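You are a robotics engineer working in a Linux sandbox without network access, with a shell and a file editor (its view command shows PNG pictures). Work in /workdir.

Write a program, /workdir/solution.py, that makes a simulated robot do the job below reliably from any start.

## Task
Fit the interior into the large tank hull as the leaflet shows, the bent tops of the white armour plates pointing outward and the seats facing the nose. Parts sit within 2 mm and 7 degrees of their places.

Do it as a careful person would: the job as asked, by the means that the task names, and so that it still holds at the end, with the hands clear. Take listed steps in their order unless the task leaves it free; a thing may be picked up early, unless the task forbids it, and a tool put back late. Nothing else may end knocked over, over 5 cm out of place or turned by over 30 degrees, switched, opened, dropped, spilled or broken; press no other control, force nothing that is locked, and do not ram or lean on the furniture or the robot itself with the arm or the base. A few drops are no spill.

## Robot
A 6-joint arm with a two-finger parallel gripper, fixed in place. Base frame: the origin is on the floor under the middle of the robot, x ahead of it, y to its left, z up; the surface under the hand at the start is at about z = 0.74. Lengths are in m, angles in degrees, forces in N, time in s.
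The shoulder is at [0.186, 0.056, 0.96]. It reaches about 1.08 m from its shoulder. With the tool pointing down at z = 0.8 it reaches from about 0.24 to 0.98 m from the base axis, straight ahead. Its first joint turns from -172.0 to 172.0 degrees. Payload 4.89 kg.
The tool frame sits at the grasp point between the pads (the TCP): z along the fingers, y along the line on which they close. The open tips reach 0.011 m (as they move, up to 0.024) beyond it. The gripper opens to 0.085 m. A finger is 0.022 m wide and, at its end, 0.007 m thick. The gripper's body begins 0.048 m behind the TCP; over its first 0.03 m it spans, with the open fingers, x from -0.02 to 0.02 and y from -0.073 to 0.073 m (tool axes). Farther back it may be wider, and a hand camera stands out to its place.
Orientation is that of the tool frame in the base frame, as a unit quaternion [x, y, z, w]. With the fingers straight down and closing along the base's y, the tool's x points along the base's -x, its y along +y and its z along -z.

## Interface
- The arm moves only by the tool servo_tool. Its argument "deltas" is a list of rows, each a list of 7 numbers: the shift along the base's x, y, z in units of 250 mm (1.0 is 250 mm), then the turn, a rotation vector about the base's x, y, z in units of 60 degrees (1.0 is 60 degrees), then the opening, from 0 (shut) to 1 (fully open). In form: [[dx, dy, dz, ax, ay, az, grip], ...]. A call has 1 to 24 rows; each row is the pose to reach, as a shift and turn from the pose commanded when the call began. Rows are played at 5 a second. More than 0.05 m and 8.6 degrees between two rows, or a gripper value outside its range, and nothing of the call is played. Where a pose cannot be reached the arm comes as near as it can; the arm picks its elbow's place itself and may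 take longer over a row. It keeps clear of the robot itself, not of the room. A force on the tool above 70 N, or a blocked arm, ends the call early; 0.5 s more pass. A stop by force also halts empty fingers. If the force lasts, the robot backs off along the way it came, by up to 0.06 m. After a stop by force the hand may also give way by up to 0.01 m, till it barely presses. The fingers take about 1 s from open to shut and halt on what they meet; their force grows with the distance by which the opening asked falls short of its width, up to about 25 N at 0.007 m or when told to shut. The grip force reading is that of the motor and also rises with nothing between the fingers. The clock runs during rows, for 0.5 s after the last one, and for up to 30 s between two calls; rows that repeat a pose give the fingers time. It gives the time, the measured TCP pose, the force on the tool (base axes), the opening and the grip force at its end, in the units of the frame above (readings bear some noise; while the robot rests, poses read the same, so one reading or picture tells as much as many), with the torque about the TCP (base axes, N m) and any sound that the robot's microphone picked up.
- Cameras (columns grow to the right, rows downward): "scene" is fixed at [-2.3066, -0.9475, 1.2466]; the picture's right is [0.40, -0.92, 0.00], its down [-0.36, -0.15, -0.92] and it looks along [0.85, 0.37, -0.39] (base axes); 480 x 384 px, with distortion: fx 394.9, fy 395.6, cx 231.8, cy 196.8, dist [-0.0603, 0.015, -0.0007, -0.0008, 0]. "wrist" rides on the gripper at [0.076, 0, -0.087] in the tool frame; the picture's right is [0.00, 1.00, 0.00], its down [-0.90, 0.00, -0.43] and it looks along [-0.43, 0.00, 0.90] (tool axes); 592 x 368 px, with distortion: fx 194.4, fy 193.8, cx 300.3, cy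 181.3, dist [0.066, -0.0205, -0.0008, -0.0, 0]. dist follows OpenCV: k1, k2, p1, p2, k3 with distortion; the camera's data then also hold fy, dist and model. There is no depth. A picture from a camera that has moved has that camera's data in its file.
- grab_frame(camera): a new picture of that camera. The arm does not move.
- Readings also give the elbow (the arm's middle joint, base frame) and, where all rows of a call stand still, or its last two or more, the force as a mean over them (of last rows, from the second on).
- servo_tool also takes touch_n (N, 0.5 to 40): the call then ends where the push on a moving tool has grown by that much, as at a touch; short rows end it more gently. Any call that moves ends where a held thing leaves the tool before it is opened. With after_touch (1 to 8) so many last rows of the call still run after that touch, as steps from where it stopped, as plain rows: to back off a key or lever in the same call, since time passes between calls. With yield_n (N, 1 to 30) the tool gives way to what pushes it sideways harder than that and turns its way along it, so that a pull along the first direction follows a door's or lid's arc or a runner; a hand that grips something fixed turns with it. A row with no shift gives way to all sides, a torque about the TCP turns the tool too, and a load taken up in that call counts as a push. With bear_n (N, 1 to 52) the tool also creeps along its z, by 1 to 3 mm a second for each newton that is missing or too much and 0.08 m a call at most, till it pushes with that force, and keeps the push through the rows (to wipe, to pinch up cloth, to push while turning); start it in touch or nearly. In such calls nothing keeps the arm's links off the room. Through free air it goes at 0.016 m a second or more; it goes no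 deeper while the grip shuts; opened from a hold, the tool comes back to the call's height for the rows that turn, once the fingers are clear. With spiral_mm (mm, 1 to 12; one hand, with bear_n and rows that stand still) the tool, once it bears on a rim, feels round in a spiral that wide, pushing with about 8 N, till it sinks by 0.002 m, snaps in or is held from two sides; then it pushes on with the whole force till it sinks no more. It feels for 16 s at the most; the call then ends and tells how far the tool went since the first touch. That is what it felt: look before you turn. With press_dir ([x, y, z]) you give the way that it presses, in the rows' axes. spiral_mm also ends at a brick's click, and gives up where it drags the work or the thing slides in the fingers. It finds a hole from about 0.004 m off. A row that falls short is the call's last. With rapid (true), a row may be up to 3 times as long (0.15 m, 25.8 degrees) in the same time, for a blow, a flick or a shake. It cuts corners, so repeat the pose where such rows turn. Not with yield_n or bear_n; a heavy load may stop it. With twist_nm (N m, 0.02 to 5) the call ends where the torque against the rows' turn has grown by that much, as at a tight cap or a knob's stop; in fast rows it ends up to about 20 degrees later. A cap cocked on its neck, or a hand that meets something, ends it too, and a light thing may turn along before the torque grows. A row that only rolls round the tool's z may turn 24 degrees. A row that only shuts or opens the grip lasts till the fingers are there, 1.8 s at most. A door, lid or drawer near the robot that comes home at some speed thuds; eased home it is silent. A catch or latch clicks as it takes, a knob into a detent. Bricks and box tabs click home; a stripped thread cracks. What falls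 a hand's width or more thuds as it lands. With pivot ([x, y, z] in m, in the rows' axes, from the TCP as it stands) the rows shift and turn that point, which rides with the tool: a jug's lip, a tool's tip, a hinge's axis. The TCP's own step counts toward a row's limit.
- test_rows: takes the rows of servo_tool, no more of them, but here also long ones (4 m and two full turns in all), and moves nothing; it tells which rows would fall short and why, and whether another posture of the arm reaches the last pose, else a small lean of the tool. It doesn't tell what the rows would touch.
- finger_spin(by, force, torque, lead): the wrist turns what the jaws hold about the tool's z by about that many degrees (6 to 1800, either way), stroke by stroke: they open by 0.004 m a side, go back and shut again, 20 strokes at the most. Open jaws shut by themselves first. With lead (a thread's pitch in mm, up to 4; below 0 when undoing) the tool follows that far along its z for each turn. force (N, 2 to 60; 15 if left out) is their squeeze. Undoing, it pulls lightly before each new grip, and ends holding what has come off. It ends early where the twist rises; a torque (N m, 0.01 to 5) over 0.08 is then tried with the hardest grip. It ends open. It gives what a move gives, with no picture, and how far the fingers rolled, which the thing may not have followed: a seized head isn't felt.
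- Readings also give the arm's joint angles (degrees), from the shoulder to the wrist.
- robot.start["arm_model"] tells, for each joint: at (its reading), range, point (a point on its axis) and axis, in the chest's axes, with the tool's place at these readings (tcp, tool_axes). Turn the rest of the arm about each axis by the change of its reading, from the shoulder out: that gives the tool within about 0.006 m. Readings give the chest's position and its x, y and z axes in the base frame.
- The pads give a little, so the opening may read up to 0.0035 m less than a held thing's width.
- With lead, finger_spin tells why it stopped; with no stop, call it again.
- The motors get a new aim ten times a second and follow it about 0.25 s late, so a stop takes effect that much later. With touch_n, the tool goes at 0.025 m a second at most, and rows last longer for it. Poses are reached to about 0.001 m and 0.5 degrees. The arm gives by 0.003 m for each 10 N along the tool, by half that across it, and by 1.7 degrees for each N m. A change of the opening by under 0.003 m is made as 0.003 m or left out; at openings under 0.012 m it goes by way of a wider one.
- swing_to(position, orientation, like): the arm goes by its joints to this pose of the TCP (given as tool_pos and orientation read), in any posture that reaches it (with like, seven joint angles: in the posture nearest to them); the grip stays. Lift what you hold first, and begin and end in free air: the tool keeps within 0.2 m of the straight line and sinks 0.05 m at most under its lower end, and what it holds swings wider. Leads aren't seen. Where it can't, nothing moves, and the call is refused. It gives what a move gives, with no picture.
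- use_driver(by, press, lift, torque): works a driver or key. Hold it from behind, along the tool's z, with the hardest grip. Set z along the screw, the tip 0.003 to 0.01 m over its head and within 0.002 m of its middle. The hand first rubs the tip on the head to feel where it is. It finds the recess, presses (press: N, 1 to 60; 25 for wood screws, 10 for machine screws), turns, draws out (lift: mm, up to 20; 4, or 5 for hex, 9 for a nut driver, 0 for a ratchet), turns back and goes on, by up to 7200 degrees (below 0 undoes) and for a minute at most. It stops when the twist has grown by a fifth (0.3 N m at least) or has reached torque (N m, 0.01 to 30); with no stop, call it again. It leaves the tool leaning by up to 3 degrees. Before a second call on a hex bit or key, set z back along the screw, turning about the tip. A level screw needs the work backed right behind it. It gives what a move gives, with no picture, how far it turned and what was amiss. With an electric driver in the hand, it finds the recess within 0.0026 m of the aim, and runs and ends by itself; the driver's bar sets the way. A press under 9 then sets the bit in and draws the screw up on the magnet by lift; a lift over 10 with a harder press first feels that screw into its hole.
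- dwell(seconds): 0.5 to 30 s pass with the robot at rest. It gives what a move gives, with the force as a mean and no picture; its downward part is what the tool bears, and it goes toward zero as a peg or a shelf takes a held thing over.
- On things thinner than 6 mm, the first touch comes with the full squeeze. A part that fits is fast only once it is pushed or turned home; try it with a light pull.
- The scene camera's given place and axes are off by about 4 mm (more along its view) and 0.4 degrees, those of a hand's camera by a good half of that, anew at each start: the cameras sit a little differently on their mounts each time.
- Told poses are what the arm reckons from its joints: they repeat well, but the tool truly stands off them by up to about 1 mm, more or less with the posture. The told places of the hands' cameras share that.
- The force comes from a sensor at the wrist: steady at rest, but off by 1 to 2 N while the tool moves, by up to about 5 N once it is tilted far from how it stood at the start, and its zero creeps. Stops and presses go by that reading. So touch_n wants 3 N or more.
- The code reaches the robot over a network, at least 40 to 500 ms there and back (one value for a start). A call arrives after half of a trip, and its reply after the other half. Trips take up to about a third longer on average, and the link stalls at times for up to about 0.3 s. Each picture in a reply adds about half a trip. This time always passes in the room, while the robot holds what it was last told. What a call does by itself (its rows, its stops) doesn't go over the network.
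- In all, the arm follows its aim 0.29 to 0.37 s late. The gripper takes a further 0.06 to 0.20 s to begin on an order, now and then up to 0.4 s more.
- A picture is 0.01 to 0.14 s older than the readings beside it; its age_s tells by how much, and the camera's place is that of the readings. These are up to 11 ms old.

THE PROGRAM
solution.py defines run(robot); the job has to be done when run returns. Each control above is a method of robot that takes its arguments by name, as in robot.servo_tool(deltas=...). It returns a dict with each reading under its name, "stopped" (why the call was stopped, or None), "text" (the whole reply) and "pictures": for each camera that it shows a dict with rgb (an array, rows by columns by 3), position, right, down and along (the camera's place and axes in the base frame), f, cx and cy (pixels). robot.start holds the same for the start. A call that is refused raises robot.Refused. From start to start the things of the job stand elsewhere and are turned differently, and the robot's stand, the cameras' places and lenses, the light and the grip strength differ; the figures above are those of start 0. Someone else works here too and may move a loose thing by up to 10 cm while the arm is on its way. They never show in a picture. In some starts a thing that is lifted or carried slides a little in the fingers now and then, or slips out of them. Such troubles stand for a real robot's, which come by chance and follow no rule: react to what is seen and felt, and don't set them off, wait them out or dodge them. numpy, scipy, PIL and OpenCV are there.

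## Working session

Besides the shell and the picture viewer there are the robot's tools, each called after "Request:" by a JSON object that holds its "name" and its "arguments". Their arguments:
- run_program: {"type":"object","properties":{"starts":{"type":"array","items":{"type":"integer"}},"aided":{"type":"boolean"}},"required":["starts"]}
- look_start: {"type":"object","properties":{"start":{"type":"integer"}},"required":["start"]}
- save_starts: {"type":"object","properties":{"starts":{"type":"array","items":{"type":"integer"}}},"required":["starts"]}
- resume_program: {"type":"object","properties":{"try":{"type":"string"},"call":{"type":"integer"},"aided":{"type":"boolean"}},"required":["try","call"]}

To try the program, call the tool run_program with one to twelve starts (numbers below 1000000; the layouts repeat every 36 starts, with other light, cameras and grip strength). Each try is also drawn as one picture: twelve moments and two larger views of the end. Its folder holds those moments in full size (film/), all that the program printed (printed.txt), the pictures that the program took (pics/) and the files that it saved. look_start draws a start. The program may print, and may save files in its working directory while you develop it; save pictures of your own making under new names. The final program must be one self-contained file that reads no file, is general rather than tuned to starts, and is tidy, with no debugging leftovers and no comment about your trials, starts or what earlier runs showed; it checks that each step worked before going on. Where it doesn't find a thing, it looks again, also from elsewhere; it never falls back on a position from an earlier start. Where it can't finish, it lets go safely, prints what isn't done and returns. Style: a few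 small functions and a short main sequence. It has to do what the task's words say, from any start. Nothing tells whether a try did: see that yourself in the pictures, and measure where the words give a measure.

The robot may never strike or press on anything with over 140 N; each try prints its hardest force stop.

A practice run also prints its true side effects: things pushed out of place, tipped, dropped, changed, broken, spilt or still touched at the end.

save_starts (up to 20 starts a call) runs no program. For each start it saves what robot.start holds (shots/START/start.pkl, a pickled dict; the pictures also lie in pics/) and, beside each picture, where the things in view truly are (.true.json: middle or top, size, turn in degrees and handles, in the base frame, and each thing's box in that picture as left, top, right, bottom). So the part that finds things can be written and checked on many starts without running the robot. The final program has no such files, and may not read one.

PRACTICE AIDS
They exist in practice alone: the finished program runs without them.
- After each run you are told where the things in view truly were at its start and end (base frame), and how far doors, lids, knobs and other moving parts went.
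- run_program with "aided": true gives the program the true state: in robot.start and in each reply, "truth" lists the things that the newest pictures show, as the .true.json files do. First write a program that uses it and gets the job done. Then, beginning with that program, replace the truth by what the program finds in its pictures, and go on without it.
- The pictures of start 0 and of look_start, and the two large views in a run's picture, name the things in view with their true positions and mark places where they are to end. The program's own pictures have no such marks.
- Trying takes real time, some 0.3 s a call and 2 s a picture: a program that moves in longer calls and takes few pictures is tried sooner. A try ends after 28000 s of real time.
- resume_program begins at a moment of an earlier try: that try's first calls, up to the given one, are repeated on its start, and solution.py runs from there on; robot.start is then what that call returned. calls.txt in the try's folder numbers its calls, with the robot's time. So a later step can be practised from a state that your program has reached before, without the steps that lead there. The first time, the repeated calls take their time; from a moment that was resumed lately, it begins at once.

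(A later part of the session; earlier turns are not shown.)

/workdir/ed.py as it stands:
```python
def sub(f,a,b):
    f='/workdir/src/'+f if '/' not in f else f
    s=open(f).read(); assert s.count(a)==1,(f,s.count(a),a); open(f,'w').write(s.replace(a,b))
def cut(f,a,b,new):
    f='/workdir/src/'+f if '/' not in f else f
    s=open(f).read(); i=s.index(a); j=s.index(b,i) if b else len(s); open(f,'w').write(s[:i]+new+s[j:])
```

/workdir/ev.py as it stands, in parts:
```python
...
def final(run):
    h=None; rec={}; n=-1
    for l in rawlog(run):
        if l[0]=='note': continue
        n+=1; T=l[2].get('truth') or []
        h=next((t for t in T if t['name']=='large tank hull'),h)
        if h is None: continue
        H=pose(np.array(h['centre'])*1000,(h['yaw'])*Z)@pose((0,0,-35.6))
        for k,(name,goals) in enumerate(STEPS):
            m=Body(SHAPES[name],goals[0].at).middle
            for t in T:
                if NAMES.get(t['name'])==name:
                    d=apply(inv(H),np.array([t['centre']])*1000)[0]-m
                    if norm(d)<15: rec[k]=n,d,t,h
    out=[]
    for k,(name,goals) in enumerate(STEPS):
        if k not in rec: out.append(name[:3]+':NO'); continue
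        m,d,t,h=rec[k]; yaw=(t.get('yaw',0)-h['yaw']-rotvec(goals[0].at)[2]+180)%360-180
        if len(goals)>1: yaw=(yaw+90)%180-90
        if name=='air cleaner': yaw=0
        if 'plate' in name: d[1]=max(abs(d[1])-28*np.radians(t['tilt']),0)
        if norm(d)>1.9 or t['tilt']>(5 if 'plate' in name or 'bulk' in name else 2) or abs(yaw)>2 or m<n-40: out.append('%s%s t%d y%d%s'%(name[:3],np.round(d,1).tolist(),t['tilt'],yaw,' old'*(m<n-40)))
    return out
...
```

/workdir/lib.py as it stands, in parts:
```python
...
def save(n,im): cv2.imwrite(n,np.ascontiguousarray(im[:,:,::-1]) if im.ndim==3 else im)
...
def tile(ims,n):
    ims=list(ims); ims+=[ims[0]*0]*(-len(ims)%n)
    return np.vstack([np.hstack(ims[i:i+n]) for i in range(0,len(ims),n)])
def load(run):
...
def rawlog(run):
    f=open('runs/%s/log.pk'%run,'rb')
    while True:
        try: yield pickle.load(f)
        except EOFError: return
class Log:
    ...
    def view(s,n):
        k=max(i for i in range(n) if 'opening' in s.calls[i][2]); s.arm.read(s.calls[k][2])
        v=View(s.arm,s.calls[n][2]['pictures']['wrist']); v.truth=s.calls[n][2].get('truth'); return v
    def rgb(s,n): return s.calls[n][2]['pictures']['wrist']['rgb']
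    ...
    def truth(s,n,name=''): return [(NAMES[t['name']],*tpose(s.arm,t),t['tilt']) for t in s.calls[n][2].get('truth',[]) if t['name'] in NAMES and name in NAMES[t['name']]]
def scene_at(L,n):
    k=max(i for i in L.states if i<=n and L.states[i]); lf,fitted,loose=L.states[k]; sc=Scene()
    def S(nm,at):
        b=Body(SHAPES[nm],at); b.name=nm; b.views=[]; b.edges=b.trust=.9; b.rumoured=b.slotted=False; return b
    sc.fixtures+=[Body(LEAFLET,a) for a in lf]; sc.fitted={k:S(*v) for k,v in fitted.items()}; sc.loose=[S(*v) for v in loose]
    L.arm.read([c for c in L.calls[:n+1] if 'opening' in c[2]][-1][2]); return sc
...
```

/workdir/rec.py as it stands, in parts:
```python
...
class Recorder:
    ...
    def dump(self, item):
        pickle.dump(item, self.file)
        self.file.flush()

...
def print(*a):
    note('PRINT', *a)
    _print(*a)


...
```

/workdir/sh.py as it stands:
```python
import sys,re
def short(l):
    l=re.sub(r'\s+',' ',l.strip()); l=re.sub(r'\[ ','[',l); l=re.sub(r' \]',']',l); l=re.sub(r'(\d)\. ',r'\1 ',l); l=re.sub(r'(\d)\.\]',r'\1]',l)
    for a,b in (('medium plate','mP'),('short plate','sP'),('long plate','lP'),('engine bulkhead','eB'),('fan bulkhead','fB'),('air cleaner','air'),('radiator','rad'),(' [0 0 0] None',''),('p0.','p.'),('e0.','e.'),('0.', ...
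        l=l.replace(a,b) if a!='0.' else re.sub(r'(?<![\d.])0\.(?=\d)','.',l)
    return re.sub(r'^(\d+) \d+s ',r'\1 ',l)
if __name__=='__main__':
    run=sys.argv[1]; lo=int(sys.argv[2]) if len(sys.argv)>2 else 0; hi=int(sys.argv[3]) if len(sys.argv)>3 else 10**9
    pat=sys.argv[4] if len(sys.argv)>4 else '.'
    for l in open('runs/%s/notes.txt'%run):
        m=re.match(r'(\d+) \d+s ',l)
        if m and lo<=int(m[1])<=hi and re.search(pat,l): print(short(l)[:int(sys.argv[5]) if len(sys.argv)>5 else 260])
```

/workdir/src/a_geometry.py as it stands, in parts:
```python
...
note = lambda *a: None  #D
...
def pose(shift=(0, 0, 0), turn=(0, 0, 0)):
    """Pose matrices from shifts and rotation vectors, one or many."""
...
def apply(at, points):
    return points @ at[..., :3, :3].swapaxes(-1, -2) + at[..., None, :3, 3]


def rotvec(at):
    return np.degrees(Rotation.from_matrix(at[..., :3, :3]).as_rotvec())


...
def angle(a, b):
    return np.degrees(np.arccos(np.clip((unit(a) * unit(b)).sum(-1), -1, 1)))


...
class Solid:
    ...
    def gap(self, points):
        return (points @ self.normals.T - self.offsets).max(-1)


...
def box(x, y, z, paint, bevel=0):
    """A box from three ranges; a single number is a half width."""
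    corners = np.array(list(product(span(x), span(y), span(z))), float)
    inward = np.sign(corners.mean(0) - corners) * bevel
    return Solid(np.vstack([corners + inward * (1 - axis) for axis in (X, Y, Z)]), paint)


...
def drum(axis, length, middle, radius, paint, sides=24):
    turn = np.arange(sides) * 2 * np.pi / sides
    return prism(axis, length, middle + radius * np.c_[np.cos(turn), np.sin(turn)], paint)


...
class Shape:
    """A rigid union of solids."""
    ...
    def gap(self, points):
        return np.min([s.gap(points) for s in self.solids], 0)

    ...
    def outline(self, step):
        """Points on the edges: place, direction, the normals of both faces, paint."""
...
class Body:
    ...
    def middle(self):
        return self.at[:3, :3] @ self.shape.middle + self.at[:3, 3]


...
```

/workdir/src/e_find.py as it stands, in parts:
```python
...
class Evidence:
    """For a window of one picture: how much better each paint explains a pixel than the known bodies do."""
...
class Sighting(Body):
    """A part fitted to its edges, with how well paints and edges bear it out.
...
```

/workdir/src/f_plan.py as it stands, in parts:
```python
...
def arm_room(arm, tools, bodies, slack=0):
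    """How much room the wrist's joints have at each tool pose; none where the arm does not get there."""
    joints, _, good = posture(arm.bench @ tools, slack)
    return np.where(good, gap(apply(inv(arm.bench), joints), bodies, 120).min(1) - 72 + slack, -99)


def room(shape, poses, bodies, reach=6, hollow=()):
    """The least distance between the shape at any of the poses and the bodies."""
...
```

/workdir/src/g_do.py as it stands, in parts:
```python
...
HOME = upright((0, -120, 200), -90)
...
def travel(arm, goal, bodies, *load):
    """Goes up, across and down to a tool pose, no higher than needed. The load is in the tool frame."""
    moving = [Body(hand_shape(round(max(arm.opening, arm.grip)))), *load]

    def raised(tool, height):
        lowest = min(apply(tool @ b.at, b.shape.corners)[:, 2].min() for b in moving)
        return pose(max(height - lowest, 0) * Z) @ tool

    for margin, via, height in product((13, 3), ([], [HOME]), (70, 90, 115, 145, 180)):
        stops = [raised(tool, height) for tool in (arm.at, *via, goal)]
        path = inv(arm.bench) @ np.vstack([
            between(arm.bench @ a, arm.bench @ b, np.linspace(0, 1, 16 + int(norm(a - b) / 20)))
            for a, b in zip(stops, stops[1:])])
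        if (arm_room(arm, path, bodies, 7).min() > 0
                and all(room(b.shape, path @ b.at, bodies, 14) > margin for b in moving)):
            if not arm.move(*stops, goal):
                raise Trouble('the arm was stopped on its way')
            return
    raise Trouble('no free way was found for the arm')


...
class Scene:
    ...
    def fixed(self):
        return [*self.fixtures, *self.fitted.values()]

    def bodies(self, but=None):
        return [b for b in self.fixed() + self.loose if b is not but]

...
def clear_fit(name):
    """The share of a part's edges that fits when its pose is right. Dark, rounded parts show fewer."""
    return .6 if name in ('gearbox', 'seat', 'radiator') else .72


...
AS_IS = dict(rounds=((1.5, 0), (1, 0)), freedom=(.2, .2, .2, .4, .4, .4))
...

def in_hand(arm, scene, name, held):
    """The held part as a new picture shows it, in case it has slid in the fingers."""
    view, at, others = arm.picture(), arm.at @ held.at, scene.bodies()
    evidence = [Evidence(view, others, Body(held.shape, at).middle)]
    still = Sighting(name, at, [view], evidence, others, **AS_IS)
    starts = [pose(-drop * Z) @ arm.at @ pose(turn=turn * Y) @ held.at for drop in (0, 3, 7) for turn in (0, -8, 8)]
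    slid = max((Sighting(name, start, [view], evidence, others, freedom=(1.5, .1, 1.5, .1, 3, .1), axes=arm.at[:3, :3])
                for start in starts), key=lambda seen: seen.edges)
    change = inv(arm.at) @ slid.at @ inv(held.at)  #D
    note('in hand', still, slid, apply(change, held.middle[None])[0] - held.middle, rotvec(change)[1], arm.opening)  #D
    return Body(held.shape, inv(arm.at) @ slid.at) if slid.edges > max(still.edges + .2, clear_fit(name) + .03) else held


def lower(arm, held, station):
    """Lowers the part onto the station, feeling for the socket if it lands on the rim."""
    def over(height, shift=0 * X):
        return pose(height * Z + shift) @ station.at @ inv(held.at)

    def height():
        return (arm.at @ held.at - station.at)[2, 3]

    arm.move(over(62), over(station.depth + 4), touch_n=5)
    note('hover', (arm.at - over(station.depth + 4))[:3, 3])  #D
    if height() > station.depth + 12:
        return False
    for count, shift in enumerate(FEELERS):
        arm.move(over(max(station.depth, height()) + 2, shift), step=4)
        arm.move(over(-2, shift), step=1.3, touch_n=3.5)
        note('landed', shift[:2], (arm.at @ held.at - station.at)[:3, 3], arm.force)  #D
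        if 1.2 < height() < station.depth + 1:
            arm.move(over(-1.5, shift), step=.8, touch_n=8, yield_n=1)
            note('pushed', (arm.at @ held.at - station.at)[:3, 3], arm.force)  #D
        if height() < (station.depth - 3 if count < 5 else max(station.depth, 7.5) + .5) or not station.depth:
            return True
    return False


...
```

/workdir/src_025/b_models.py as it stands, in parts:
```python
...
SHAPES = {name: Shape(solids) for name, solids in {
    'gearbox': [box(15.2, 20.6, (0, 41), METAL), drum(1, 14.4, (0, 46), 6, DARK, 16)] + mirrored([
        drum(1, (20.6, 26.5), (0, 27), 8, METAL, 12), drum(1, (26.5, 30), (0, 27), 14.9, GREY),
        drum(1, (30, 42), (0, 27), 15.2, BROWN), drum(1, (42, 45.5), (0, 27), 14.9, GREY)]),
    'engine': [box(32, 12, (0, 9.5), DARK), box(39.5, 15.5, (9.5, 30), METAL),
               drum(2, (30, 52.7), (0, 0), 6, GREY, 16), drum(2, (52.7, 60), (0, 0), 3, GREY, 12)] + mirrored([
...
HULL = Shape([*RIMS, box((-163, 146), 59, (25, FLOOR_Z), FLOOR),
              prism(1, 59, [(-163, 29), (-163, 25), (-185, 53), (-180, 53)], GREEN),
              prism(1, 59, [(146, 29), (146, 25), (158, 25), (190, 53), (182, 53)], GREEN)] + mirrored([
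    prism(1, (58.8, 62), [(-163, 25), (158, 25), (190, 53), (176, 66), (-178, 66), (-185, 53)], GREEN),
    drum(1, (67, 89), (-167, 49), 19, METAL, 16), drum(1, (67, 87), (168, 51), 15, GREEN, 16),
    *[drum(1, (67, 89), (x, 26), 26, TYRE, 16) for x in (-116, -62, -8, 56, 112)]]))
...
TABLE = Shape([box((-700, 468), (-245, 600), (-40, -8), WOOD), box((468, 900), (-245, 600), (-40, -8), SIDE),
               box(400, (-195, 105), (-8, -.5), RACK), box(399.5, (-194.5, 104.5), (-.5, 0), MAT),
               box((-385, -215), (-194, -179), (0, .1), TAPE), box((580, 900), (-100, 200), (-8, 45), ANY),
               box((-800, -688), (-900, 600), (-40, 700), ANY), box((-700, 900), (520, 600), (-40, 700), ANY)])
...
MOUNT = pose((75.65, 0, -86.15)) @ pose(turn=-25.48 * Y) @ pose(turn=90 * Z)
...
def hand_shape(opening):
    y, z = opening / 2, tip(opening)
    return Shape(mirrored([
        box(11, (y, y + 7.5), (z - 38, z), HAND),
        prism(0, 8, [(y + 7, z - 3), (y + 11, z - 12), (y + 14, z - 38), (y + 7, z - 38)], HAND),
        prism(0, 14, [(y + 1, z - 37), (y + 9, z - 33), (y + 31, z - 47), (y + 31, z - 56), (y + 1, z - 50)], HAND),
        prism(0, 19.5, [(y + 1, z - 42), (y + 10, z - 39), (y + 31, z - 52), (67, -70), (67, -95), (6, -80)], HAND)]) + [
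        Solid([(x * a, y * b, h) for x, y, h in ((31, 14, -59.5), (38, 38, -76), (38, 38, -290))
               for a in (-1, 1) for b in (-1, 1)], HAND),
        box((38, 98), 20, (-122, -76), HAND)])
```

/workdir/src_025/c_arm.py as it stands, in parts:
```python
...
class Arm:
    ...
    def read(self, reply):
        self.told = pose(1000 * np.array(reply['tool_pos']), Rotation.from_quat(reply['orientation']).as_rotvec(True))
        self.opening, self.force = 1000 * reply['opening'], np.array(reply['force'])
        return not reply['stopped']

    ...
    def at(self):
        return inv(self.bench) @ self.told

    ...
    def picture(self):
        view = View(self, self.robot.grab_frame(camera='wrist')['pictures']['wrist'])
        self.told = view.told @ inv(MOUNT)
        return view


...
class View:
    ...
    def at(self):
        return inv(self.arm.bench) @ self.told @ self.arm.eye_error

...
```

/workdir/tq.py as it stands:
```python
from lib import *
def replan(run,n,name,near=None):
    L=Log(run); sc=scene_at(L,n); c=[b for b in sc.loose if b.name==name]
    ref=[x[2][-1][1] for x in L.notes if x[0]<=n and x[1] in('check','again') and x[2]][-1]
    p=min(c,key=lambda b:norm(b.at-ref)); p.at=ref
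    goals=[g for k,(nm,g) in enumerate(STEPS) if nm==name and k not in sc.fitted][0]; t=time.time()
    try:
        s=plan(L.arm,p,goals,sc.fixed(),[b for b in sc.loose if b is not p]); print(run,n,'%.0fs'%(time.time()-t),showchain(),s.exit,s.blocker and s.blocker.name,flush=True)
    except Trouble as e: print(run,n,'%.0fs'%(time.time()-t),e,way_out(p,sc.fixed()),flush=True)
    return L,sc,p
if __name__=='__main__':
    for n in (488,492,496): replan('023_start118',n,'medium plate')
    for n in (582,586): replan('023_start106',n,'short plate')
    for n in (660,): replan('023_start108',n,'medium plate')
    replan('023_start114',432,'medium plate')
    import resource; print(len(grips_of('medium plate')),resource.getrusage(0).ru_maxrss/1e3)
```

View /workdir/v/a.png

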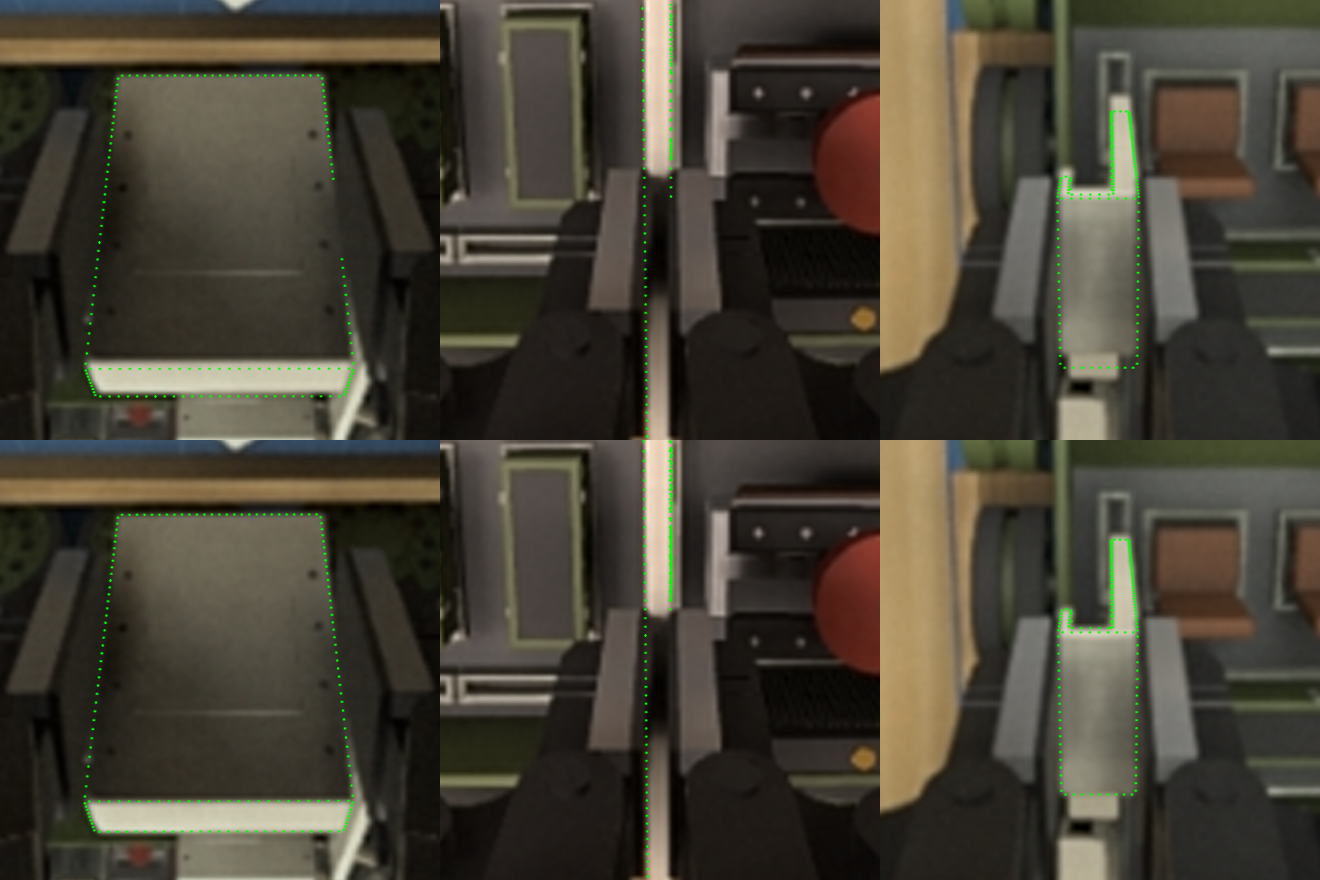

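```bash
cd /workdir && cat > t.py <<'E'
from lib import *
ims=[]
for run,ns in (('026_start272',(495,508)),('026_start274',(416,434))):
    L=Log(run)
    for n in ns:
        r=L.calls[n][2]; L.arm.read(r); a=L.arm.at
        print(run,n,a[:3,3],a[:3,2],'F',r['force'],'before',L.calls[n-2][2]['force'],'T',r['torque'],r['joint angles'],r['stopped'][:60] if r['stopped'] else None,[l for l in r['text'].split('\n') if 'reach' in l])
        sc=scene_at(L,n); L.arm.read(r); h=hand_shape(round(L.arm.opening))
        print('   ',[(getattr(b,'name','fix'),round(room(h,a[None],[b],30),1)) for b in sc.bodies() if room(h,a[None],[b],30)<29], arm_room(L.arm,a[None],sc.bodies()))
    ims.append(L.rgb(ns[0]-1))
save('v/a.png',tile(ims,2))
E
python3 t.py;  python3 sh.py 026_start272 523 540 'plan|reached' 200;  python3 sh.py 026_start274 436 450 'plan|reached' 200
```

```text
026_start272 495 [ -36.31 -141.41   60.18] [-0.41 -0.55 -0.73] F [1.6, 3.3, 3.1] before [1.8, 3.2, 1.9] T [-0.63, 0.14, 0.29] [-74.7, 38.8, 0.0, 88.8, 84.3, 85.4, 6.0] stopped in row 2: the force on the tool changed by as much a []
    [('fix', np.float64(9.5)), ('fix', np.float64(14.1)), ('engine', np.float64(25.8)), ('air cleaner', np.float64(22.9)), ('radiator', np.float64(7.6)), ('engine bulkhead', np.float64(7.0)), ('long plate', np.float64(7.9)), ('medium plate', np.float64(25.4))] [48.]
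026_start272 508 [ -36.09 -143.89   58.08] [-0.42 -0.54 -0.73] F [0.3, 3.6, 5.3] before [2.0, 3.8, 5.4] T [-0.84, 0.02, 0.15] [-75.2, 38.3, 0.0, 90.0, 85.6, 84.7, 4.1] stopped in row 2: the force on the tool changed by as much a []
    [('fix', np.float64(9.9)), ('fix', np.float64(12.1)), ('engine', np.float64(27.6)), ('air cleaner', np.float64(25.4)), ('radiator', np.float64(8.9)), ('engine bulkhead', np.float64(6.9)), ('long plate', np.float64(9.2)), ('medium plate', np.float64(23.2))] [48.]
026_start274 416 [  74.97 -179.9    29.87] [ 0.17 -0.68 -0.72] F [-0.5, -0.4, -2.4] before [0.4, -0.3, -2.8] T [0.15, 0.12, -0.09] [-76.0, 53.9, 0.0, 67.5, 86.9, 119.4, -36.2] stopped in row 4: the force on the tool changed by as much a []
    [('fix', np.float64(9.4)), ('fix', np.float64(8.5)), ('fix', np.float64(4.4)), ('radiator', np.float64(27.9)), ('seat', np.float64(27.3)), ('engine bulkhead', np.float64(17.3)), ('medium plate', np.float64(3.6))] [37.09]
026_start274 434 [  68.47 -156.99   42.97] [ 0.17 -0.67 -0.72] F [0.4, -1.0, -2.3] before [-0.1, -2.3, -2.8] T [0.22, 0.22, -0.09] [-74.7, 55.1, 0.0, 62.5, 83.2, 118.7, -34.9] stopped in row 3: the force on the tool changed by as much a []
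    [('fix', np.float64(7.5)), ('fix', np.float64(6.8)), ('fix', np.float64(19.8)), ('radiator', np.float64(24.5)), ('seat', np.float64(26.1)), ('engine bulkhead', np.float64(12.9)), ('medium plate', np.float64(6.0))] [48.]
527 plan <mP [-72.5 -190.7 6.7] t89 p.75 e.74> [-89,-213 d0 w40 L1 h-127 c2.9] [348,-150 d0 w40 L0 h-0 c2.0] [348,-150 d0 w40 L56 h-0 c3.6] [245,25 d10 w40 L34 h-0 c4.3] [245,25 d10 w13 L0 h90 c1.7] [
530 reached [-.1 .4 -.2] [.6 1 .4]
440 plan <mP [78.4 -195.2 6.6] t90 p.66 e.82> [85,-222 d0 w40 L33 h-76 c7.1] [40,-153 d10 w40 L56 h-90 c10.1] [40,-153 d10 w13 L0 h-0 c1.7] [83,46 d8 w13 L0 h180 c1.7] n43 [0 0 2] None
443 reached [-.5 -.2 .6] [.2 -1.2 -2.7]
```

View /workdir/v/a.png

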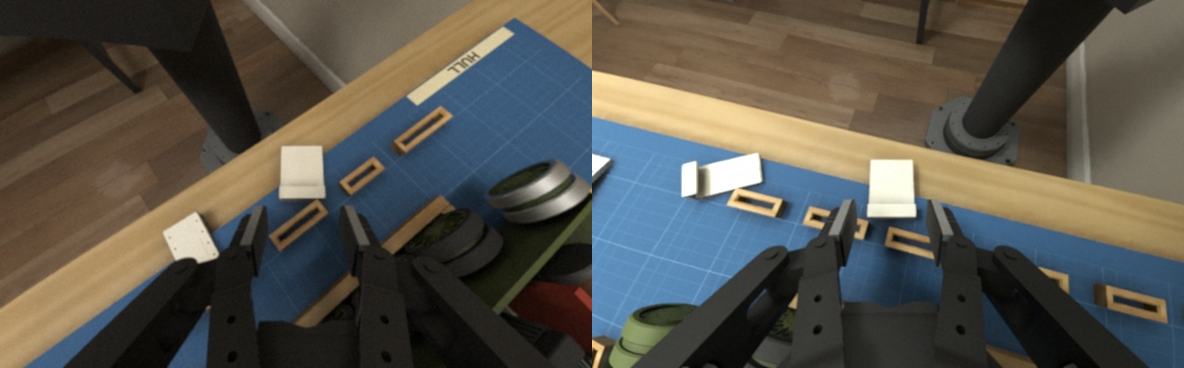

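```bash
cd /workdir && cat > t.py <<'E'
from lib import *
np.set_printoptions(precision=0)
BODY=Shape(hand_shape(48).solids[-2:-1])
for d in sorted(glob.glob('runs/02[356]*')):
    run=d[5:]; ns=[int(l.split()[0]) for l in open(d+'/notes.txt') if ' reached ' in l]
    L=Log(run)
    for n in ns:
        r=L.calls[n][2]; sc=scene_at(L,n); L.arm.read(r); a=L.arm.at
        if angle(a[:3,2],-Z)<25: continue
        best=[]
        for b in sc.bodies():
            if b.shape is TABLE: continue
            P=apply(inv(a)@b.at,b.shape.outline(2)[0]); g=BODY.gap(P); g[P[:,2]>-45]=99; best.append((g.min(),getattr(b,'name','hull' if b.shape is HULL else 'fix'),P[g.argmin()]))
        best.sort(key=lambda x:x[0]); st=bool(r['stopped'])
        if best[0][0]<(11 if not st else 40): print(run[4:],n,'STOP' if st else 'ok',' '.join('%s %.1f %s'%(b[1][:6],b[0],b[2]) for b in best[:3] if b[0]<16),'o%.0f'%L.arm.opening)
E
python3 t.py
```

```text
start103 530 STOP hull 10.6 [-49.  41. -87.] o38
start103 539 STOP hull 10.0 [-48.  42. -86.] o38
start103 548 STOP hull 10.2 [-48.  40. -85.] o38
start108 774 ok hull 10.5 [-43.  34. -62.] o48
start110 528 ok hull 8.7 [ -46.  -47. -138.] o38
start111 68 ok hull 5.7 [-44. -43. -81.] fan bu 10.2 [-41.  30. -58.] o42
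start114 435 STOP hull 6.3 [-44.  29. -74.] o48
start114 444 STOP hull 5.0 [-43.  28. -75.] o48
start114 453 STOP hull 8.2 [-46.  31. -75.] o48
start114 466 STOP hull 5.1 [-43.  28. -75.] o48
start114 475 STOP hull 6.1 [-44.  30. -74.] o48
start114 486 STOP hull 9.6 [-48.  32. -76.] o48
start144 521 ok short  7.2 [-45. -26. -88.] hull 8.0 [-42. -35. -64.] o38
start145 468 ok hull 6.9 [-45.  45. -85.] o48
start261 426 ok hull 5.9 [ -44.   32. -150.] fix 13.9 [-40.  -7. -46.] o38
start263 385 ok hull 8.0 [-44. -41. -70.] radiat 15.3 [ -53.  -52. -121.] o38
start270 333 ok hull 1.7 [-33. -16. -59.] o48
start271 419 ok hull 8.6 [-46. -39. -74.] o38
start272 495 STOP radiat 7.6 [-45.  45. -72.] engine 9.2 [-47.  29. -75.] long p 11.3 [-49.  17. -79.] o48
start272 508 STOP radiat 9.2 [-47.  46. -74.] engine 10.5 [-49.  31. -77.] long p 12.4 [-50.  19. -81.] o48
start272 521 STOP radiat 7.6 [-45.  45. -73.] engine 9.7 [-48.  29. -76.] long p 11.8 [-50.  17. -81.] o48
start274 416 STOP hull 9.2 [-46. -46. -71.] o48
start274 425 STOP hull 9.7 [-47. -48. -71.] o48
start274 434 STOP hull 8.7 [-47. -45. -76.] o48
start279 594 ok hull 4.7 [ 40.  34. -69.] o38
```

```bash
cd /workdir && cat > t.py <<'E'
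from lib import *
G=np.stack(np.meshgrid(np.arange(-76,-30,2.),np.arange(-70,71,2.),np.arange(-140,-48,2.),indexing='ij'),-1)
free=np.zeros(G.shape[:3],int); stops=[]
for d in sorted(glob.glob('runs/02[356]*')):
    run=d[5:]; ns=[(int(l.split()[0]),' reached ' in l) for l in open(d+'/notes.txt') if ' reached ' in l or (' landed ' in l and '[0. 0.]' in l)]
    L=Log(run)
    for n,re in ns:
        r=L.calls[n][2]; sc=scene_at(L,n); L.arm.read(r); a=L.arm.at
        if angle(a[:3,2],-Z)<25 or a[2,0]<0: continue
        g=gap(apply(a,G.reshape(-1,3)),sc.fixed(),4).reshape(G.shape[:3])
        if re and r['stopped']:
            if g.min()<2: stops.append((run[9:],n,g<1.5))
        elif re or (L.arm.at[2,3]<200): free+=g<-1
pickle.dump((G,free,stops),open('carve.pkl','wb'))
hot=sum((s[2]&(free==0)).astype(int) for s in stops)
for s in stops:
    P=G[s[2]&(free==0)]; print(s[0],s[1],len(P),(P.min(0),P.max(0)) if len(P) else '')
ims=[]
for x in (-40,-44,-48,-52,-56,-60):
    i=(x+76)//2; im=np.zeros(G.shape[1:3]+(3,),np.uint8)+60; im[free[i]>0]=(0,120,0); im[hot[i]>0]=np.c_[np.full((hot[i]>0).sum(),255),np.minimum(hot[i][hot[i]>0]*30,255),0*hot[i][hot[i]>0]]
    im=cv2.resize(im.swapaxes(0,1),None,fx=6,fy=6,interpolation=0); cv2.putText(im,'x=%d'%x,(5,20),0,.7,(255,255,255),2); ims.append(np.pad(im,((2,2),(2,2),(0,0))))
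save('v/a.png',tile(ims,3))
E
python3 t.py
```

```text
103 530 1642 (array([ -76.,   10., -140.]), array([-48.,  70., -66.]))
103 539 1664 (array([ -76.,   10., -122.]), array([-46.,  70., -64.]))
103 548 1742 (array([ -76.,    8., -140.]), array([-46.,  70., -62.]))
114 435 3938 (array([ -76.,  -70., -140.]), array([-34.,  70., -50.]))
114 444 4313 (array([ -76.,  -70., -140.]), array([-32.,  70., -50.]))
114 453 3294 (array([ -76.,  -68., -138.]), array([-36.,  70., -50.]))
114 466 4365 (array([ -76.,  -70., -140.]), array([-32.,  70., -50.]))
114 475 3960 (array([ -76.,  -70., -140.]), array([-34.,  70., -50.]))
114 486 2968 (array([ -76.,  -66., -138.]), array([-38.,  70., -50.]))
272 495 1613 (array([ -76.,  -24., -106.]), array([-32.,  70., -50.]))
272 508 1500 (array([ -76.,  -22., -108.]), array([-34.,  70., -50.]))
272 521 1650 (array([ -76.,  -24., -106.]), array([-32.,  70., -50.]))
274 416 1970 (array([ -76.,  -70., -140.]), array([-40.,  70., -56.]))
274 425 1809 (array([ -76.,  -70., -140.]), array([-44.,  70., -56.]))
274 434 1078 (array([ -76.,  -70., -122.]), array([-38.,  70., -50.]))
```

View /workdir/v/a.png

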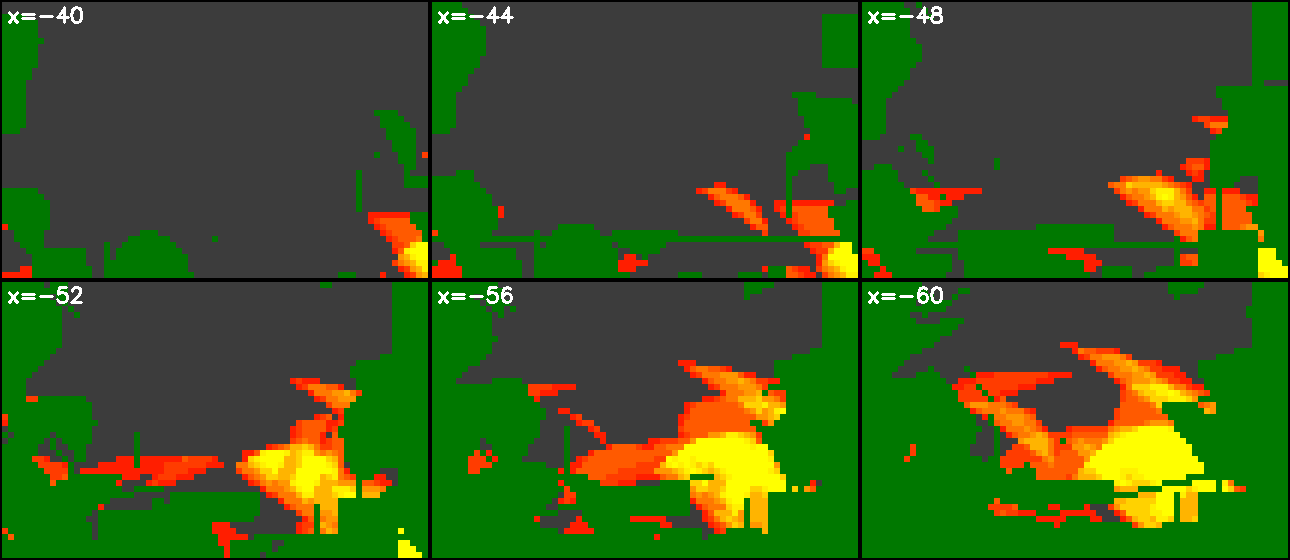

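```bash
cd /workdir && python3 - <<'E'
from ed import *
sub('b_models.py','''        box((38, 98), 20, (-122, -76), HAND)])''','''        drum(2, (-115, -72), (0, 0), 55.5, HAND, 12), box((38, 98), 20, (-122, -76), HAND)])''')
sub('f_plan.py','(96, 3)','(120, 3)')
E
cat > t.py <<'E'
from lib import *
import re
print([len(hand_shape(o).corners) for o in (9,18,40,60,85)])
rows=[]
for d in sorted(glob.glob('runs/02[356]*')):
    run=d[5:]; txt={int(l.split()[0]):l for l in open(d+'/notes.txt') if ' in hand ' in l}; L=Log(run)
    # truth bias from 'before' notes
    bias=np.zeros(3)
    for n,k,S in L.notes:
        if k not in('before','in hand'): continue
        nm,at=S[1]; m=Body(SHAPES[nm],at).middle; T=[t for t in L.truth(n,nm) if norm(t[1]-m)<20]
        if not T: continue
        t=min(T,key=lambda t:norm(t[1]-m))
        if k=='in hand':
            e=[norm(Body(SHAPES[nm],a).middle-t[1])+.4*abs(angle(a[:3,2],Z)-t[3]) for _,a in S]
            p=[float(x) for x in re.findall(r' p(-?[\d.]+)',txt[n])]; ed=[float(x) for x in re.findall(r' e([\d.]+)',txt[n])]
            rows.append((run[9:],n,nm,*e,*p,*ed))
pickle.dump(rows,open('ih.pkl','wb'))
print(len(rows))
for r in rows:
    if abs(r[3]-r[4])>1.5 and (r[8]-r[7]>.06 or r[3]>r[4]): print('%s %d %-8.8s err %.1f %.1f p %.2f %.2f e %.2f %.2f'%r,'ADOPT'*(r[8]>max(r[7]+.2,(.6 if r[2] in('gearbox','seat','radiator') else .72)+.03)))
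E
python3 t.py
```

```text
[120, 120, 120, 120, 116]
730
101 585 medium p err 1.2 9.0 p 0.56 0.95 e 0.88 0.99 
103 238 seat     err 2.2 4.4 p 0.92 0.97 e 0.56 0.64 
103 400 short pl err 2.5 4.9 p 0.84 0.84 e 0.67 0.84 
103 419 short pl err 6.1 1.7 p 0.08 0.19 e 0.38 0.93 ADOPT
104 160 locker   err 0.9 2.5 p 0.83 0.84 e 0.49 0.56 
104 301 fan bulk err 1.5 5.9 p 0.45 0.47 e 0.71 0.85 
106 257 seat     err 2.2 12.0 p 0.91 0.98 e 0.54 0.62 
106 315 seat     err 1.3 9.6 p 1.04 0.98 e 0.54 0.66 
106 416 medium p err 1.1 10.0 p 0.32 0.57 e 0.85 1.00 
108 97 air clea err 0.5 5.0 p 1.06 1.08 e 0.54 0.62 
108 452 engine b err 1.0 3.3 p 0.11 0.11 e 0.54 0.69 
108 474 fan bulk err 1.2 8.1 p 0.54 0.50 e 0.65 0.81 
110 98 engine   err 5.6 2.5 p 0.59 0.63 e 0.41 0.81 ADOPT
110 274 seat     err 1.6 9.2 p 0.94 1.02 e 0.62 0.70 
111 234 seat     err 1.2 8.6 p 1.09 1.15 e 0.44 0.64 
111 346 medium p err 1.0 5.8 p 0.70 0.70 e 0.66 1.00 ADOPT
112 253 engine b err 1.7 8.0 p 0.13 0.18 e 0.57 0.90 ADOPT
112 544 short pl err 1.1 7.2 p -0.03 -0.03 e 0.81 0.89 
114 83 engine   err 3.1 1.4 p 0.56 0.60 e 0.39 0.64 
114 135 radiator err 6.4 1.3 p 0.66 0.90 e 0.55 0.62 
114 680 short pl err 1.1 3.0 p 0.05 0.10 e 0.69 0.82 
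118 143 radiator err 1.1 10.1 p 0.40 0.73 e 0.47 0.60 
118 315 fan bulk err 1.2 7.7 p 0.61 0.59 e 0.63 0.78 
125 196 locker   err 3.1 0.9 p 0.73 0.81 e 0.42 0.74 
125 264 seat     err 0.5 11.8 p 0.98 1.08 e 0.64 0.77 
125 309 fan bulk err 0.9 8.1 p 0.53 0.50 e 0.74 0.81 
125 446 short pl err 1.2 6.7 p 0.41 0.48 e 0.69 0.79 
125 482 short pl err 4.6 1.8 p -0.02 -0.03 e 0.65 0.77 
125 609 medium p err 0.7 2.6 p -0.01 -0.00 e 0.87 0.94 
144 134 radiator err 1.0 6.4 p 0.70 0.74 e 0.59 0.65 
144 156 radiator err 0.8 10.9 p 0.29 0.28 e 0.50 0.58 
144 290 fan bulk err 1.2 7.8 p 0.45 0.39 e 0.70 0.78 
144 375 short pl err 3.7 1.4 p -0.18 0.03 e 0.38 0.92 ADOPT
144 449 medium p err 1.1 2.7 p 0.83 0.82 e 0.66 0.93 ADOPT
144 508 short pl err 1.4 9.3 p 0.72 0.85 e 0.78 0.99 ADOPT
145 166 seat     err 1.8 4.1 p 0.76 0.70 e 0.68 0.75 
145 411 short pl err 1.4 3.6 p 0.67 0.57 e 0.84 0.99 
145 491 medium p err 1.4 3.2 p 0.05 0.04 e 0.73 0.82 
149 273 seat     err 1.0 3.3 p 0.93 0.92 e 0.60 0.76 
154 264 seat     err 0.3 2.7 p 0.79 0.75 e 0.57 0.81 ADOPT
154 401 short pl err 1.8 3.5 p 0.77 0.78 e 0.74 0.85 
156 251 engine b err 1.9 4.7 p 0.05 0.08 e 0.72 0.86 
156 274 fan bulk err 1.5 8.1 p 0.58 0.54 e 0.72 0.85 
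157 138 radiator err 2.0 14.4 p 0.91 0.92 e 0.60 0.71 
157 231 seat     err 2.7 14.6 p 1.00 1.11 e 0.66 0.76 
157 332 engine b err 5.9 2.5 p 0.61 0.74 e 0.46 0.89 ADOPT
160 209 seat     err 1.6 3.3 p 0.90 0.90 e 0.69 0.78 
160 228 seat     err 0.5 2.3 p 0.75 0.76 e 0.50 0.69 
160 261 seat     err 2.0 11.5 p 1.01 1.04 e 0.54 0.67 
160 305 fan bulk err 1.2 4.5 p 0.57 0.56 e 0.64 0.73 
123 408 short pl err 1.7 3.8 p 0.70 0.70 e 0.70 0.82 
260 279 fan bulk err 1.8 8.8 p 0.63 0.64 e 0.72 0.80 
261 449 short pl err 1.1 10.5 p 0.03 -0.01 e 0.52 0.59 
263 351 medium p err 3.7 1.3 p -0.31 0.52 e 0.56 0.91 ADOPT
263 465 medium p err 7.9 11.1 p 0.53 -0.16 e 0.35 0.64 
270 148 radiator err 1.1 10.5 p 0.30 0.34 e 0.46 0.53 
270 237 seat     err 1.7 4.7 p 1.00 1.00 e 0.35 0.58 
270 380 short pl err 0.6 3.0 p 0.76 0.75 e 0.70 0.85 
270 516 short pl err 1.2 3.0 p -0.11 0.31 e 0.52 0.83 ADOPT
271 256 engine b err 10.8 3.8 p 0.38 0.41 e 0.92 0.95 
271 339 fan bulk err 1.3 7.9 p 0.46 0.42 e 0.62 0.75 
271 361 long pla err 1.1 10.4 p 0.41 0.36 e 0.65 0.72 
271 511 medium p err 2.8 1.2 p 0.58 0.61 e 0.64 0.73 
271 588 short pl err 2.1 5.6 p 0.17 0.49 e 0.74 0.89 
272 230 seat     err 0.9 2.7 p 1.32 1.36 e 0.55 0.62 
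273 164 radiator err 2.0 11.4 p 0.81 0.73 e 0.54 0.69 
273 313 seat     err 1.9 6.4 p 0.85 0.74 e 0.64 0.75 
274 223 seat     err 2.0 12.9 p 1.00 1.11 e 0.42 0.64 ADOPT
274 240 seat     err 5.3 2.0 p 0.97 0.92 e 0.40 0.48 
274 267 seat     err 1.4 5.2 p 1.02 0.95 e 0.49 0.65 
274 300 seat     err 1.2 3.6 p 0.96 1.07 e 0.44 0.61 
274 593 medium p err 1.8 3.3 p 0.82 0.74 e 0.52 0.77 ADOPT
275 134 radiator err 0.8 15.0 p 0.98 0.76 e 0.47 0.66 
275 288 fan bulk err 0.6 7.0 p 0.48 0.54 e 0.77 0.84 
275 309 long pla err 2.7 1.1 p 0.12 0.22 e 0.56 0.79 ADOPT
275 357 medium p err 0.9 2.5 p 0.70 0.69 e 0.78 0.90 
275 442 short pl err 5.2 2.0 p -0.23 0.17 e 0.47 0.77 ADOPT
275 690 short pl err 1.4 9.5 p 0.52 0.62 e 0.46 0.59 
279 215 seat     err 1.2 2.7 p 0.90 0.95 e 0.61 0.69 
279 523 medium p err 1.9 9.0 p 0.51 0.78 e 0.39 0.94 ADOPT
```

```bash
cd /workdir && cat > t.py <<'E'
from lib import *
rows=[]; old={(r[0],r[1]):r for r in pickle.load(open('ih.pkl','rb'))}
for d in sorted(glob.glob('runs/02[356]*'))[int(sys.argv[1])::2]:
    run=d[5:]; L=Log(run)
    for n,k,S in L.notes:
        if k!='in hand' or (run[9:],n) not in old: continue
        o=old[run[9:],n]
        if o[8]-o[7]<.06 and o[3]<3: continue
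        nm,at=S[0]; m=Body(SHAPES[nm],at).middle; t=min(L.truth(n,nm),key=lambda t:norm(t[1]-m))
        sc=scene_at(L,n); view=L.view(n); arm=L.arm; arm.told=view.told@inv(MOUNT); others=sc.bodies(); held=inv(arm.at)@at
        ev=[Evidence(view,others,m)]; out=[]
        for drop in (0,3,7):
            for turn in (0,-8,8):
                s=Sighting(nm,pose(-drop*Z)@arm.at@pose(turn=turn*Y)@held,[view],ev,others,freedom=(1.5,.1,1.5,.1,3,.1),axes=arm.at[:3,:3])
                out.append((s.edges,s.paints,norm(s.middle-m),norm(rotvec(s.at@inv(at))),norm(s.middle-t[1])+.4*abs(angle(s.at[:3,2],Z)-t[3])))
        rows.append((o,np.array(out)))
pickle.dump(rows,open('ih%s.pkl'%sys.argv[1],'wb'))
E
(python3 t.py 0 &) ; python3 t.py 1; sleep 20; cat > t2.py <<'E'
import pickle,numpy as np
R=pickle.load(open('ih0.pkl','rb'))+pickle.load(open('ih1.pkl','rb')); print(len(R))
def ev(margin,pen,lo=.03):
    e=[]
    for o,a in R:
        cf=.6 if o[2] in('gearbox','seat','radiator') else .72
        sc=a[:,0]-pen*(a[:,2]+.4*a[:,3]); k=sc.argmax()
        e.append(a[k,4] if sc[k]>o[7]+margin and a[k,0]>cf+lo else o[3])
    e=np.array(e); return '%.3f %d %d %d'%(e.mean(),(e>2.5).sum(),(e>3.5).sum(),(e>5).sum())
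print('never',ev(9,0))
for pen in (0,.01,.02,.03,.05):
    print(pen,' | '.join(ev(m,pen) for m in (0,.05,.1,.15,.2)))
E
python3 t2.py
```

```text
236
never 2.073 40 16 11
0 3.144 79 48 38 | 3.114 79 47 36 | 2.866 68 40 29 | 2.439 51 26 19 | 2.196 39 18 12
0.01 2.614 59 31 21 | 2.391 51 23 14 | 2.264 47 20 12 | 2.130 39 16 10 | 2.099 37 15 10
0.02 2.285 46 21 11 | 2.251 46 20 11 | 2.191 41 18 11 | 2.121 38 16 11 | 2.103 36 15 11
0.03 2.205 40 17 9 | 2.187 40 17 9 | 2.141 38 17 10 | 2.090 35 14 10 | 2.095 35 15 11
0.05 2.216 42 18 10 | 2.208 43 18 12 | 2.126 39 15 11 | 2.073 35 14 10 | 2.059 34 14 10
```

```bash
cd /workdir && cat >> t2.py <<'E'
print()
for o,a in R:
    cf=.6 if o[2] in('gearbox','seat','radiator') else .72
    sc=a[:,0]-.03*(a[:,2]+.4*a[:,3]); k=sc.argmax(); ad=sc[k]>o[7]+.15 and a[k,0]>cf+.03
    if o[3]>3.5 or (ad and a[k,4]>3): print(o[:3],'%.1f e%.2f'%(o[3],o[7]),'pick',a[k].round(2),'A'*int(ad),'best',a[a[:,4].argmin()].round(2))
E
python3 t2.py | tail -22
```

```text
0.05 2.216 42 18 10 | 2.208 43 18 12 | 2.126 39 15 11 | 2.073 35 14 10 | 2.059 34 14 10

('108', 733, 'medium plate') 72.4 e0.57 pick [ 0.59  0.51  1.19  0.72 73.52]  best [ 0.3   0.5   1.19  8.71 69.74]
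('111', 346, 'medium plate') 1.0 e0.66 pick [1.   0.75 2.99 5.98 5.79] A best [0.71 0.7  0.6  0.03 0.69]
('114', 135, 'radiator') 6.4 e0.55 pick [0.65 0.9  0.93 1.68 4.93]  best [0.64 0.89 5.65 1.78 1.21]
('114', 492, 'medium plate') 4.5 e0.35 pick [0.82 0.3  1.91 2.12 4.1 ] A best [0.77 0.17 2.49 2.31 3.25]
('157', 332, 'engine bulkhead') 5.9 e0.46 pick [0.88 0.74 7.32 0.63 1.99] A best [0.57 0.66 4.16 1.53 1.81]
('260', 502, 'medium plate') 5.8 e0.15 pick [0.83 0.69 7.91 2.09 6.07] A best [0.76 0.41 5.51 6.42 3.36]
('263', 351, 'medium plate') 3.7 e0.56 pick [0.92 0.54 2.17 5.04 1.31] A best [0.92 0.54 2.17 5.04 1.31]
('263', 465, 'medium plate') 7.9 e0.35 pick [0.48 0.36 0.3  2.81 6.82]  best [0.54 0.63 4.58 5.53 1.6 ]
('271', 256, 'engine bulkhead') 10.8 e0.92 pick [ 0.93  0.32  0.52  0.42 10.32]  best [0.95 0.36 7.05 0.45 4.2 ]
('273', 124, 'radiator') 6.6 e0.61 pick [0.66 0.26 0.4  0.67 6.65]  best [0.57 0.84 6.54 2.78 2.04]
('275', 442, 'short plate') 5.2 e0.47 pick [ 0.68 -0.04  1.36  2.97  3.08]  best [0.77 0.17 5.11 4.8  2.04]
('103', 419, 'short plate') 6.1 e0.38 pick [0.9  0.51 4.47 4.36 1.73] A best [0.9  0.51 4.47 4.36 1.73]
('110', 98, 'engine') 5.6 e0.41 pick [0.8  0.63 7.5  0.09 2.58] A best [0.77 0.63 7.1  0.18 2.28]
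('125', 287, 'engine bulkhead') 3.7 e0.82 pick [0.84 0.24 0.81 0.15 3.01]  best [0.85 0.24 3.31 0.84 0.2 ]
('125', 482, 'short plate') 4.6 e0.65 pick [0.83 0.34 3.55 2.59 1.67]  best [0.83 0.34 3.55 2.59 1.67]
('144', 375, 'short plate') 3.7 e0.38 pick [0.91 0.52 3.31 2.03 1.66] A best [0.92 0.54 3.49 2.3  1.39]
('270', 516, 'short plate') 1.2 e0.52 pick [0.83 0.31 0.73 3.77 3.1 ] A best [0.83 0.31 0.73 3.77 3.1 ]
('274', 240, 'seat') 5.3 e0.40 pick [0.46 0.96 0.45 1.11 4.66]  best [0.48 0.92 1.76 7.97 2.23]
('274', 593, 'medium plate') 1.8 e0.52 pick [0.86 0.78 2.13 4.84 3.7 ] A best [0.7  0.78 1.1  1.23 2.16]
('279', 523, 'medium plate') 1.9 e0.39 pick [ 0.97  0.77  5.22 10.34  9.45] A best [0.62 0.61 2.78 3.19 3.29]
```

```bash
cd /workdir && python3 - <<'E'
from ed import *
cut('g_do.py','def in_hand','def lower','''def in_hand(arm, scene, name, held):
    """The held part as a new picture shows it. One picture tells little depth, so only a clear slide is believed."""
    def merit(seen):
        return seen.edges - .03 * norm(seen.middle - still.middle) - .012 * norm(rotvec(seen.at @ inv(still.at)))

    view, others = arm.picture(), scene.bodies()
    evidence = [Evidence(view, others, Body(held.shape, arm.at @ held.at).middle)]
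    still = Sighting(name, arm.at @ held.at, [view], evidence, others, **AS_IS)
    starts = [pose(-drop * Z) @ arm.at @ pose(turn=turn * Y) @ held.at for drop in (0, 3, 7) for turn in (0, -8, 8)]
    slid = max((Sighting(name, start, [view], evidence, others, freedom=(1.5, .1, 1.5, .1, 3, .1), axes=arm.at[:3, :3])
                for start in starts), key=merit)
    change = inv(arm.at) @ slid.at @ inv(held.at)  #D
    clear = merit(slid) > still.edges + .15 and slid.edges > clear_fit(name) + .03
    note('in hand', still, slid, apply(change, held.middle[None])[0] - held.middle, rotvec(change)[1], arm.opening, clear)  #D
    return Body(held.shape, inv(arm.at) @ slid.at) if clear else held


''')
sub('g_do.py','''    """Goes up, across and down to a tool pose, no higher than needed. The load is in the tool frame."""
''','''    """Goes up, across and down to a tool pose, no higher than needed.
    A load, given in the tool frame, is carried well inside the table's edge."""
''')
sub('g_do.py','''    for margin, via, height in product((13, 3), ([], [HOME]), (70, 90, 115, 145, 180)):
''','''    insets = [(tool, -130 - (tool @ (*b.middle, 1))[1]) for tool in (arm.at, goal) for b in load]
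    inland = [pose(inset * Y) @ tool for tool, inset in insets if inset > 10]
    for margin, via, height in product((13, 3), (inland, [], [HOME]), (70, 90, 115, 145, 180)):
''')
s=open('ev.py').read().replace("""    h=None; rec={}; n=-1
    for l in rawlog(run):
        if l[0]=='note': continue
""","""    h=None; rec={}; n=-1; real=False
    for l in rawlog(run):
        if l[0]=='note':
            if l[3] and not real: h=dict(centre=(l[3][0][:3,3]+35.6*Z)/1000,yaw=-135)
            continue
        real=real or any(t['name']=='large tank hull' for t in l[2].get('truth') or [])
"""); open('ev.py','w').write(s)
E
python3 ev.py 026_start274; cat > t.py <<'E'
from tq import *
for n in (492,): replan('026_start272',n,'medium plate')
for n in (413,): replan('026_start274',n,'medium plate')
for n in (438,): replan('026_start273',n,'medium plate')
replan('023_start114',432,'medium plate')
replan('023_start103',527,'short plate')
replan('023_start118',488,'medium plate')
replan('023_start106',582,'short plate')
replan('025_start157',299,'engine bulkhead')
E
python3 t.py
```

```text
026_start274 fan[-2.6, 0.2, 1.4] t5 y0 | sho:NO
026_start272 492 8s [-88,-212 d0 t89 w40 L10 h-127 c2.5] [-368,-150 d0 t90 w40 L11 h180 c2.0] [-368,-150 d0 t90 w40 L56 h180 c3.6] [40,-153 d10 t0 w40 L34 h90 c4.3] [40,-153 d10 t0 w13 L0 h180 c1.7] [83,-46 d8 t0 w13 L0 h-0 c1.7] n18 [0. 0. 2.] None
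026_start274 413 6s [85,-222 d0 t89 w40 L33 h-75 c8.4] [40,-153 d10 t0 w40 L56 h-90 c9.2] [40,-153 d10 t0 w13 L0 h-0 c1.7] [83,46 d8 t0 w13 L0 h180 c1.7] n27 [0. 0. 2.] None
026_start273 438 11s [-80,-180 d0 t90 w56 L23 h100 c6.1] [-469,-130 d0 t90 w56 L22 h-135 c5.3] [-469,-130 d0 t90 w40 L56 h135 c3.6] [40,-153 d10 t0 w40 L34 h90 c4.3] [40,-153 d10 t0 w13 L0 h180 c1.7] [83,46 d8 t0 w13 L0 h180 c1.7] n125 [0. 0. 2.] None
023_start114 432 6s [7,-232 d0 t80 w40 L35 h-112 c2.5] [-245,25 d10 t0 w40 L45 h180 c5.6] [-245,25 d10 t0 w13 L0 h-90 c1.7] [83,46 d8 t0 w13 L0 h180 c1.7] n11 [0. 0. 2.] None
023_start103 527 9s [-375,-16 d0 t89 w30 L44 h155 c3.1] [-190,-153 d10 t0 w30 L45 h-90 c5.6] [-190,-153 d10 t0 w13 L0 h-0 c1.7] [126,-46 d8 t0 w13 L0 h-0 c1.7] n6 [0. 0. 2.] None
023_start118 488 10s [-138,-133 d0 t78 w40 L25 h131 c19.2] [-319,-170 d0 t79 w40 L22 h135 c4.2] [-319,-170 d0 t79 w40 L57 h-45 c3.6] [-190,-153 d10 t0 w40 L23 h-90 c3.2] [-190,-153 d10 t0 w13 L0 h180 c1.7] [83,-46 d8 t0 w13 L0 h-0 c1.7] n57 [-40.   0.   2.] None
023_start106 582 9s [-235,-72 d0 t88 w30 L2 h9 c7.7] [-368,-150 d0 t90 w30 L0 h-0 c4.1] [-368,-150 d0 t90 w30 L56 h180 c3.7] [-190,-153 d10 t0 w30 L34 h-90 c4.3] [-190,-153 d10 t0 w13 L11 h-0 c1.7] [126,-46 d8 t0 w13 L11 h-0 c1.8] n19 [-12.   0.   2.] None
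025_start157 299 3s [251,-1 d0 t90 w4 L13 h89 c1.6] [245,-2 d10 t90 w4 L11 h90 c1.6] [245,-2 d10 t90 w4 L0 h-90 c1.8] [245,52 d10 t90 w4 L0 h90 c1.8] [245,52 d10 t90 w4 L56 h90 c4.7] [-6,0 d8 t0 w4 L34 h-90 c4.1] n14 [0. 0. 2.] None
```

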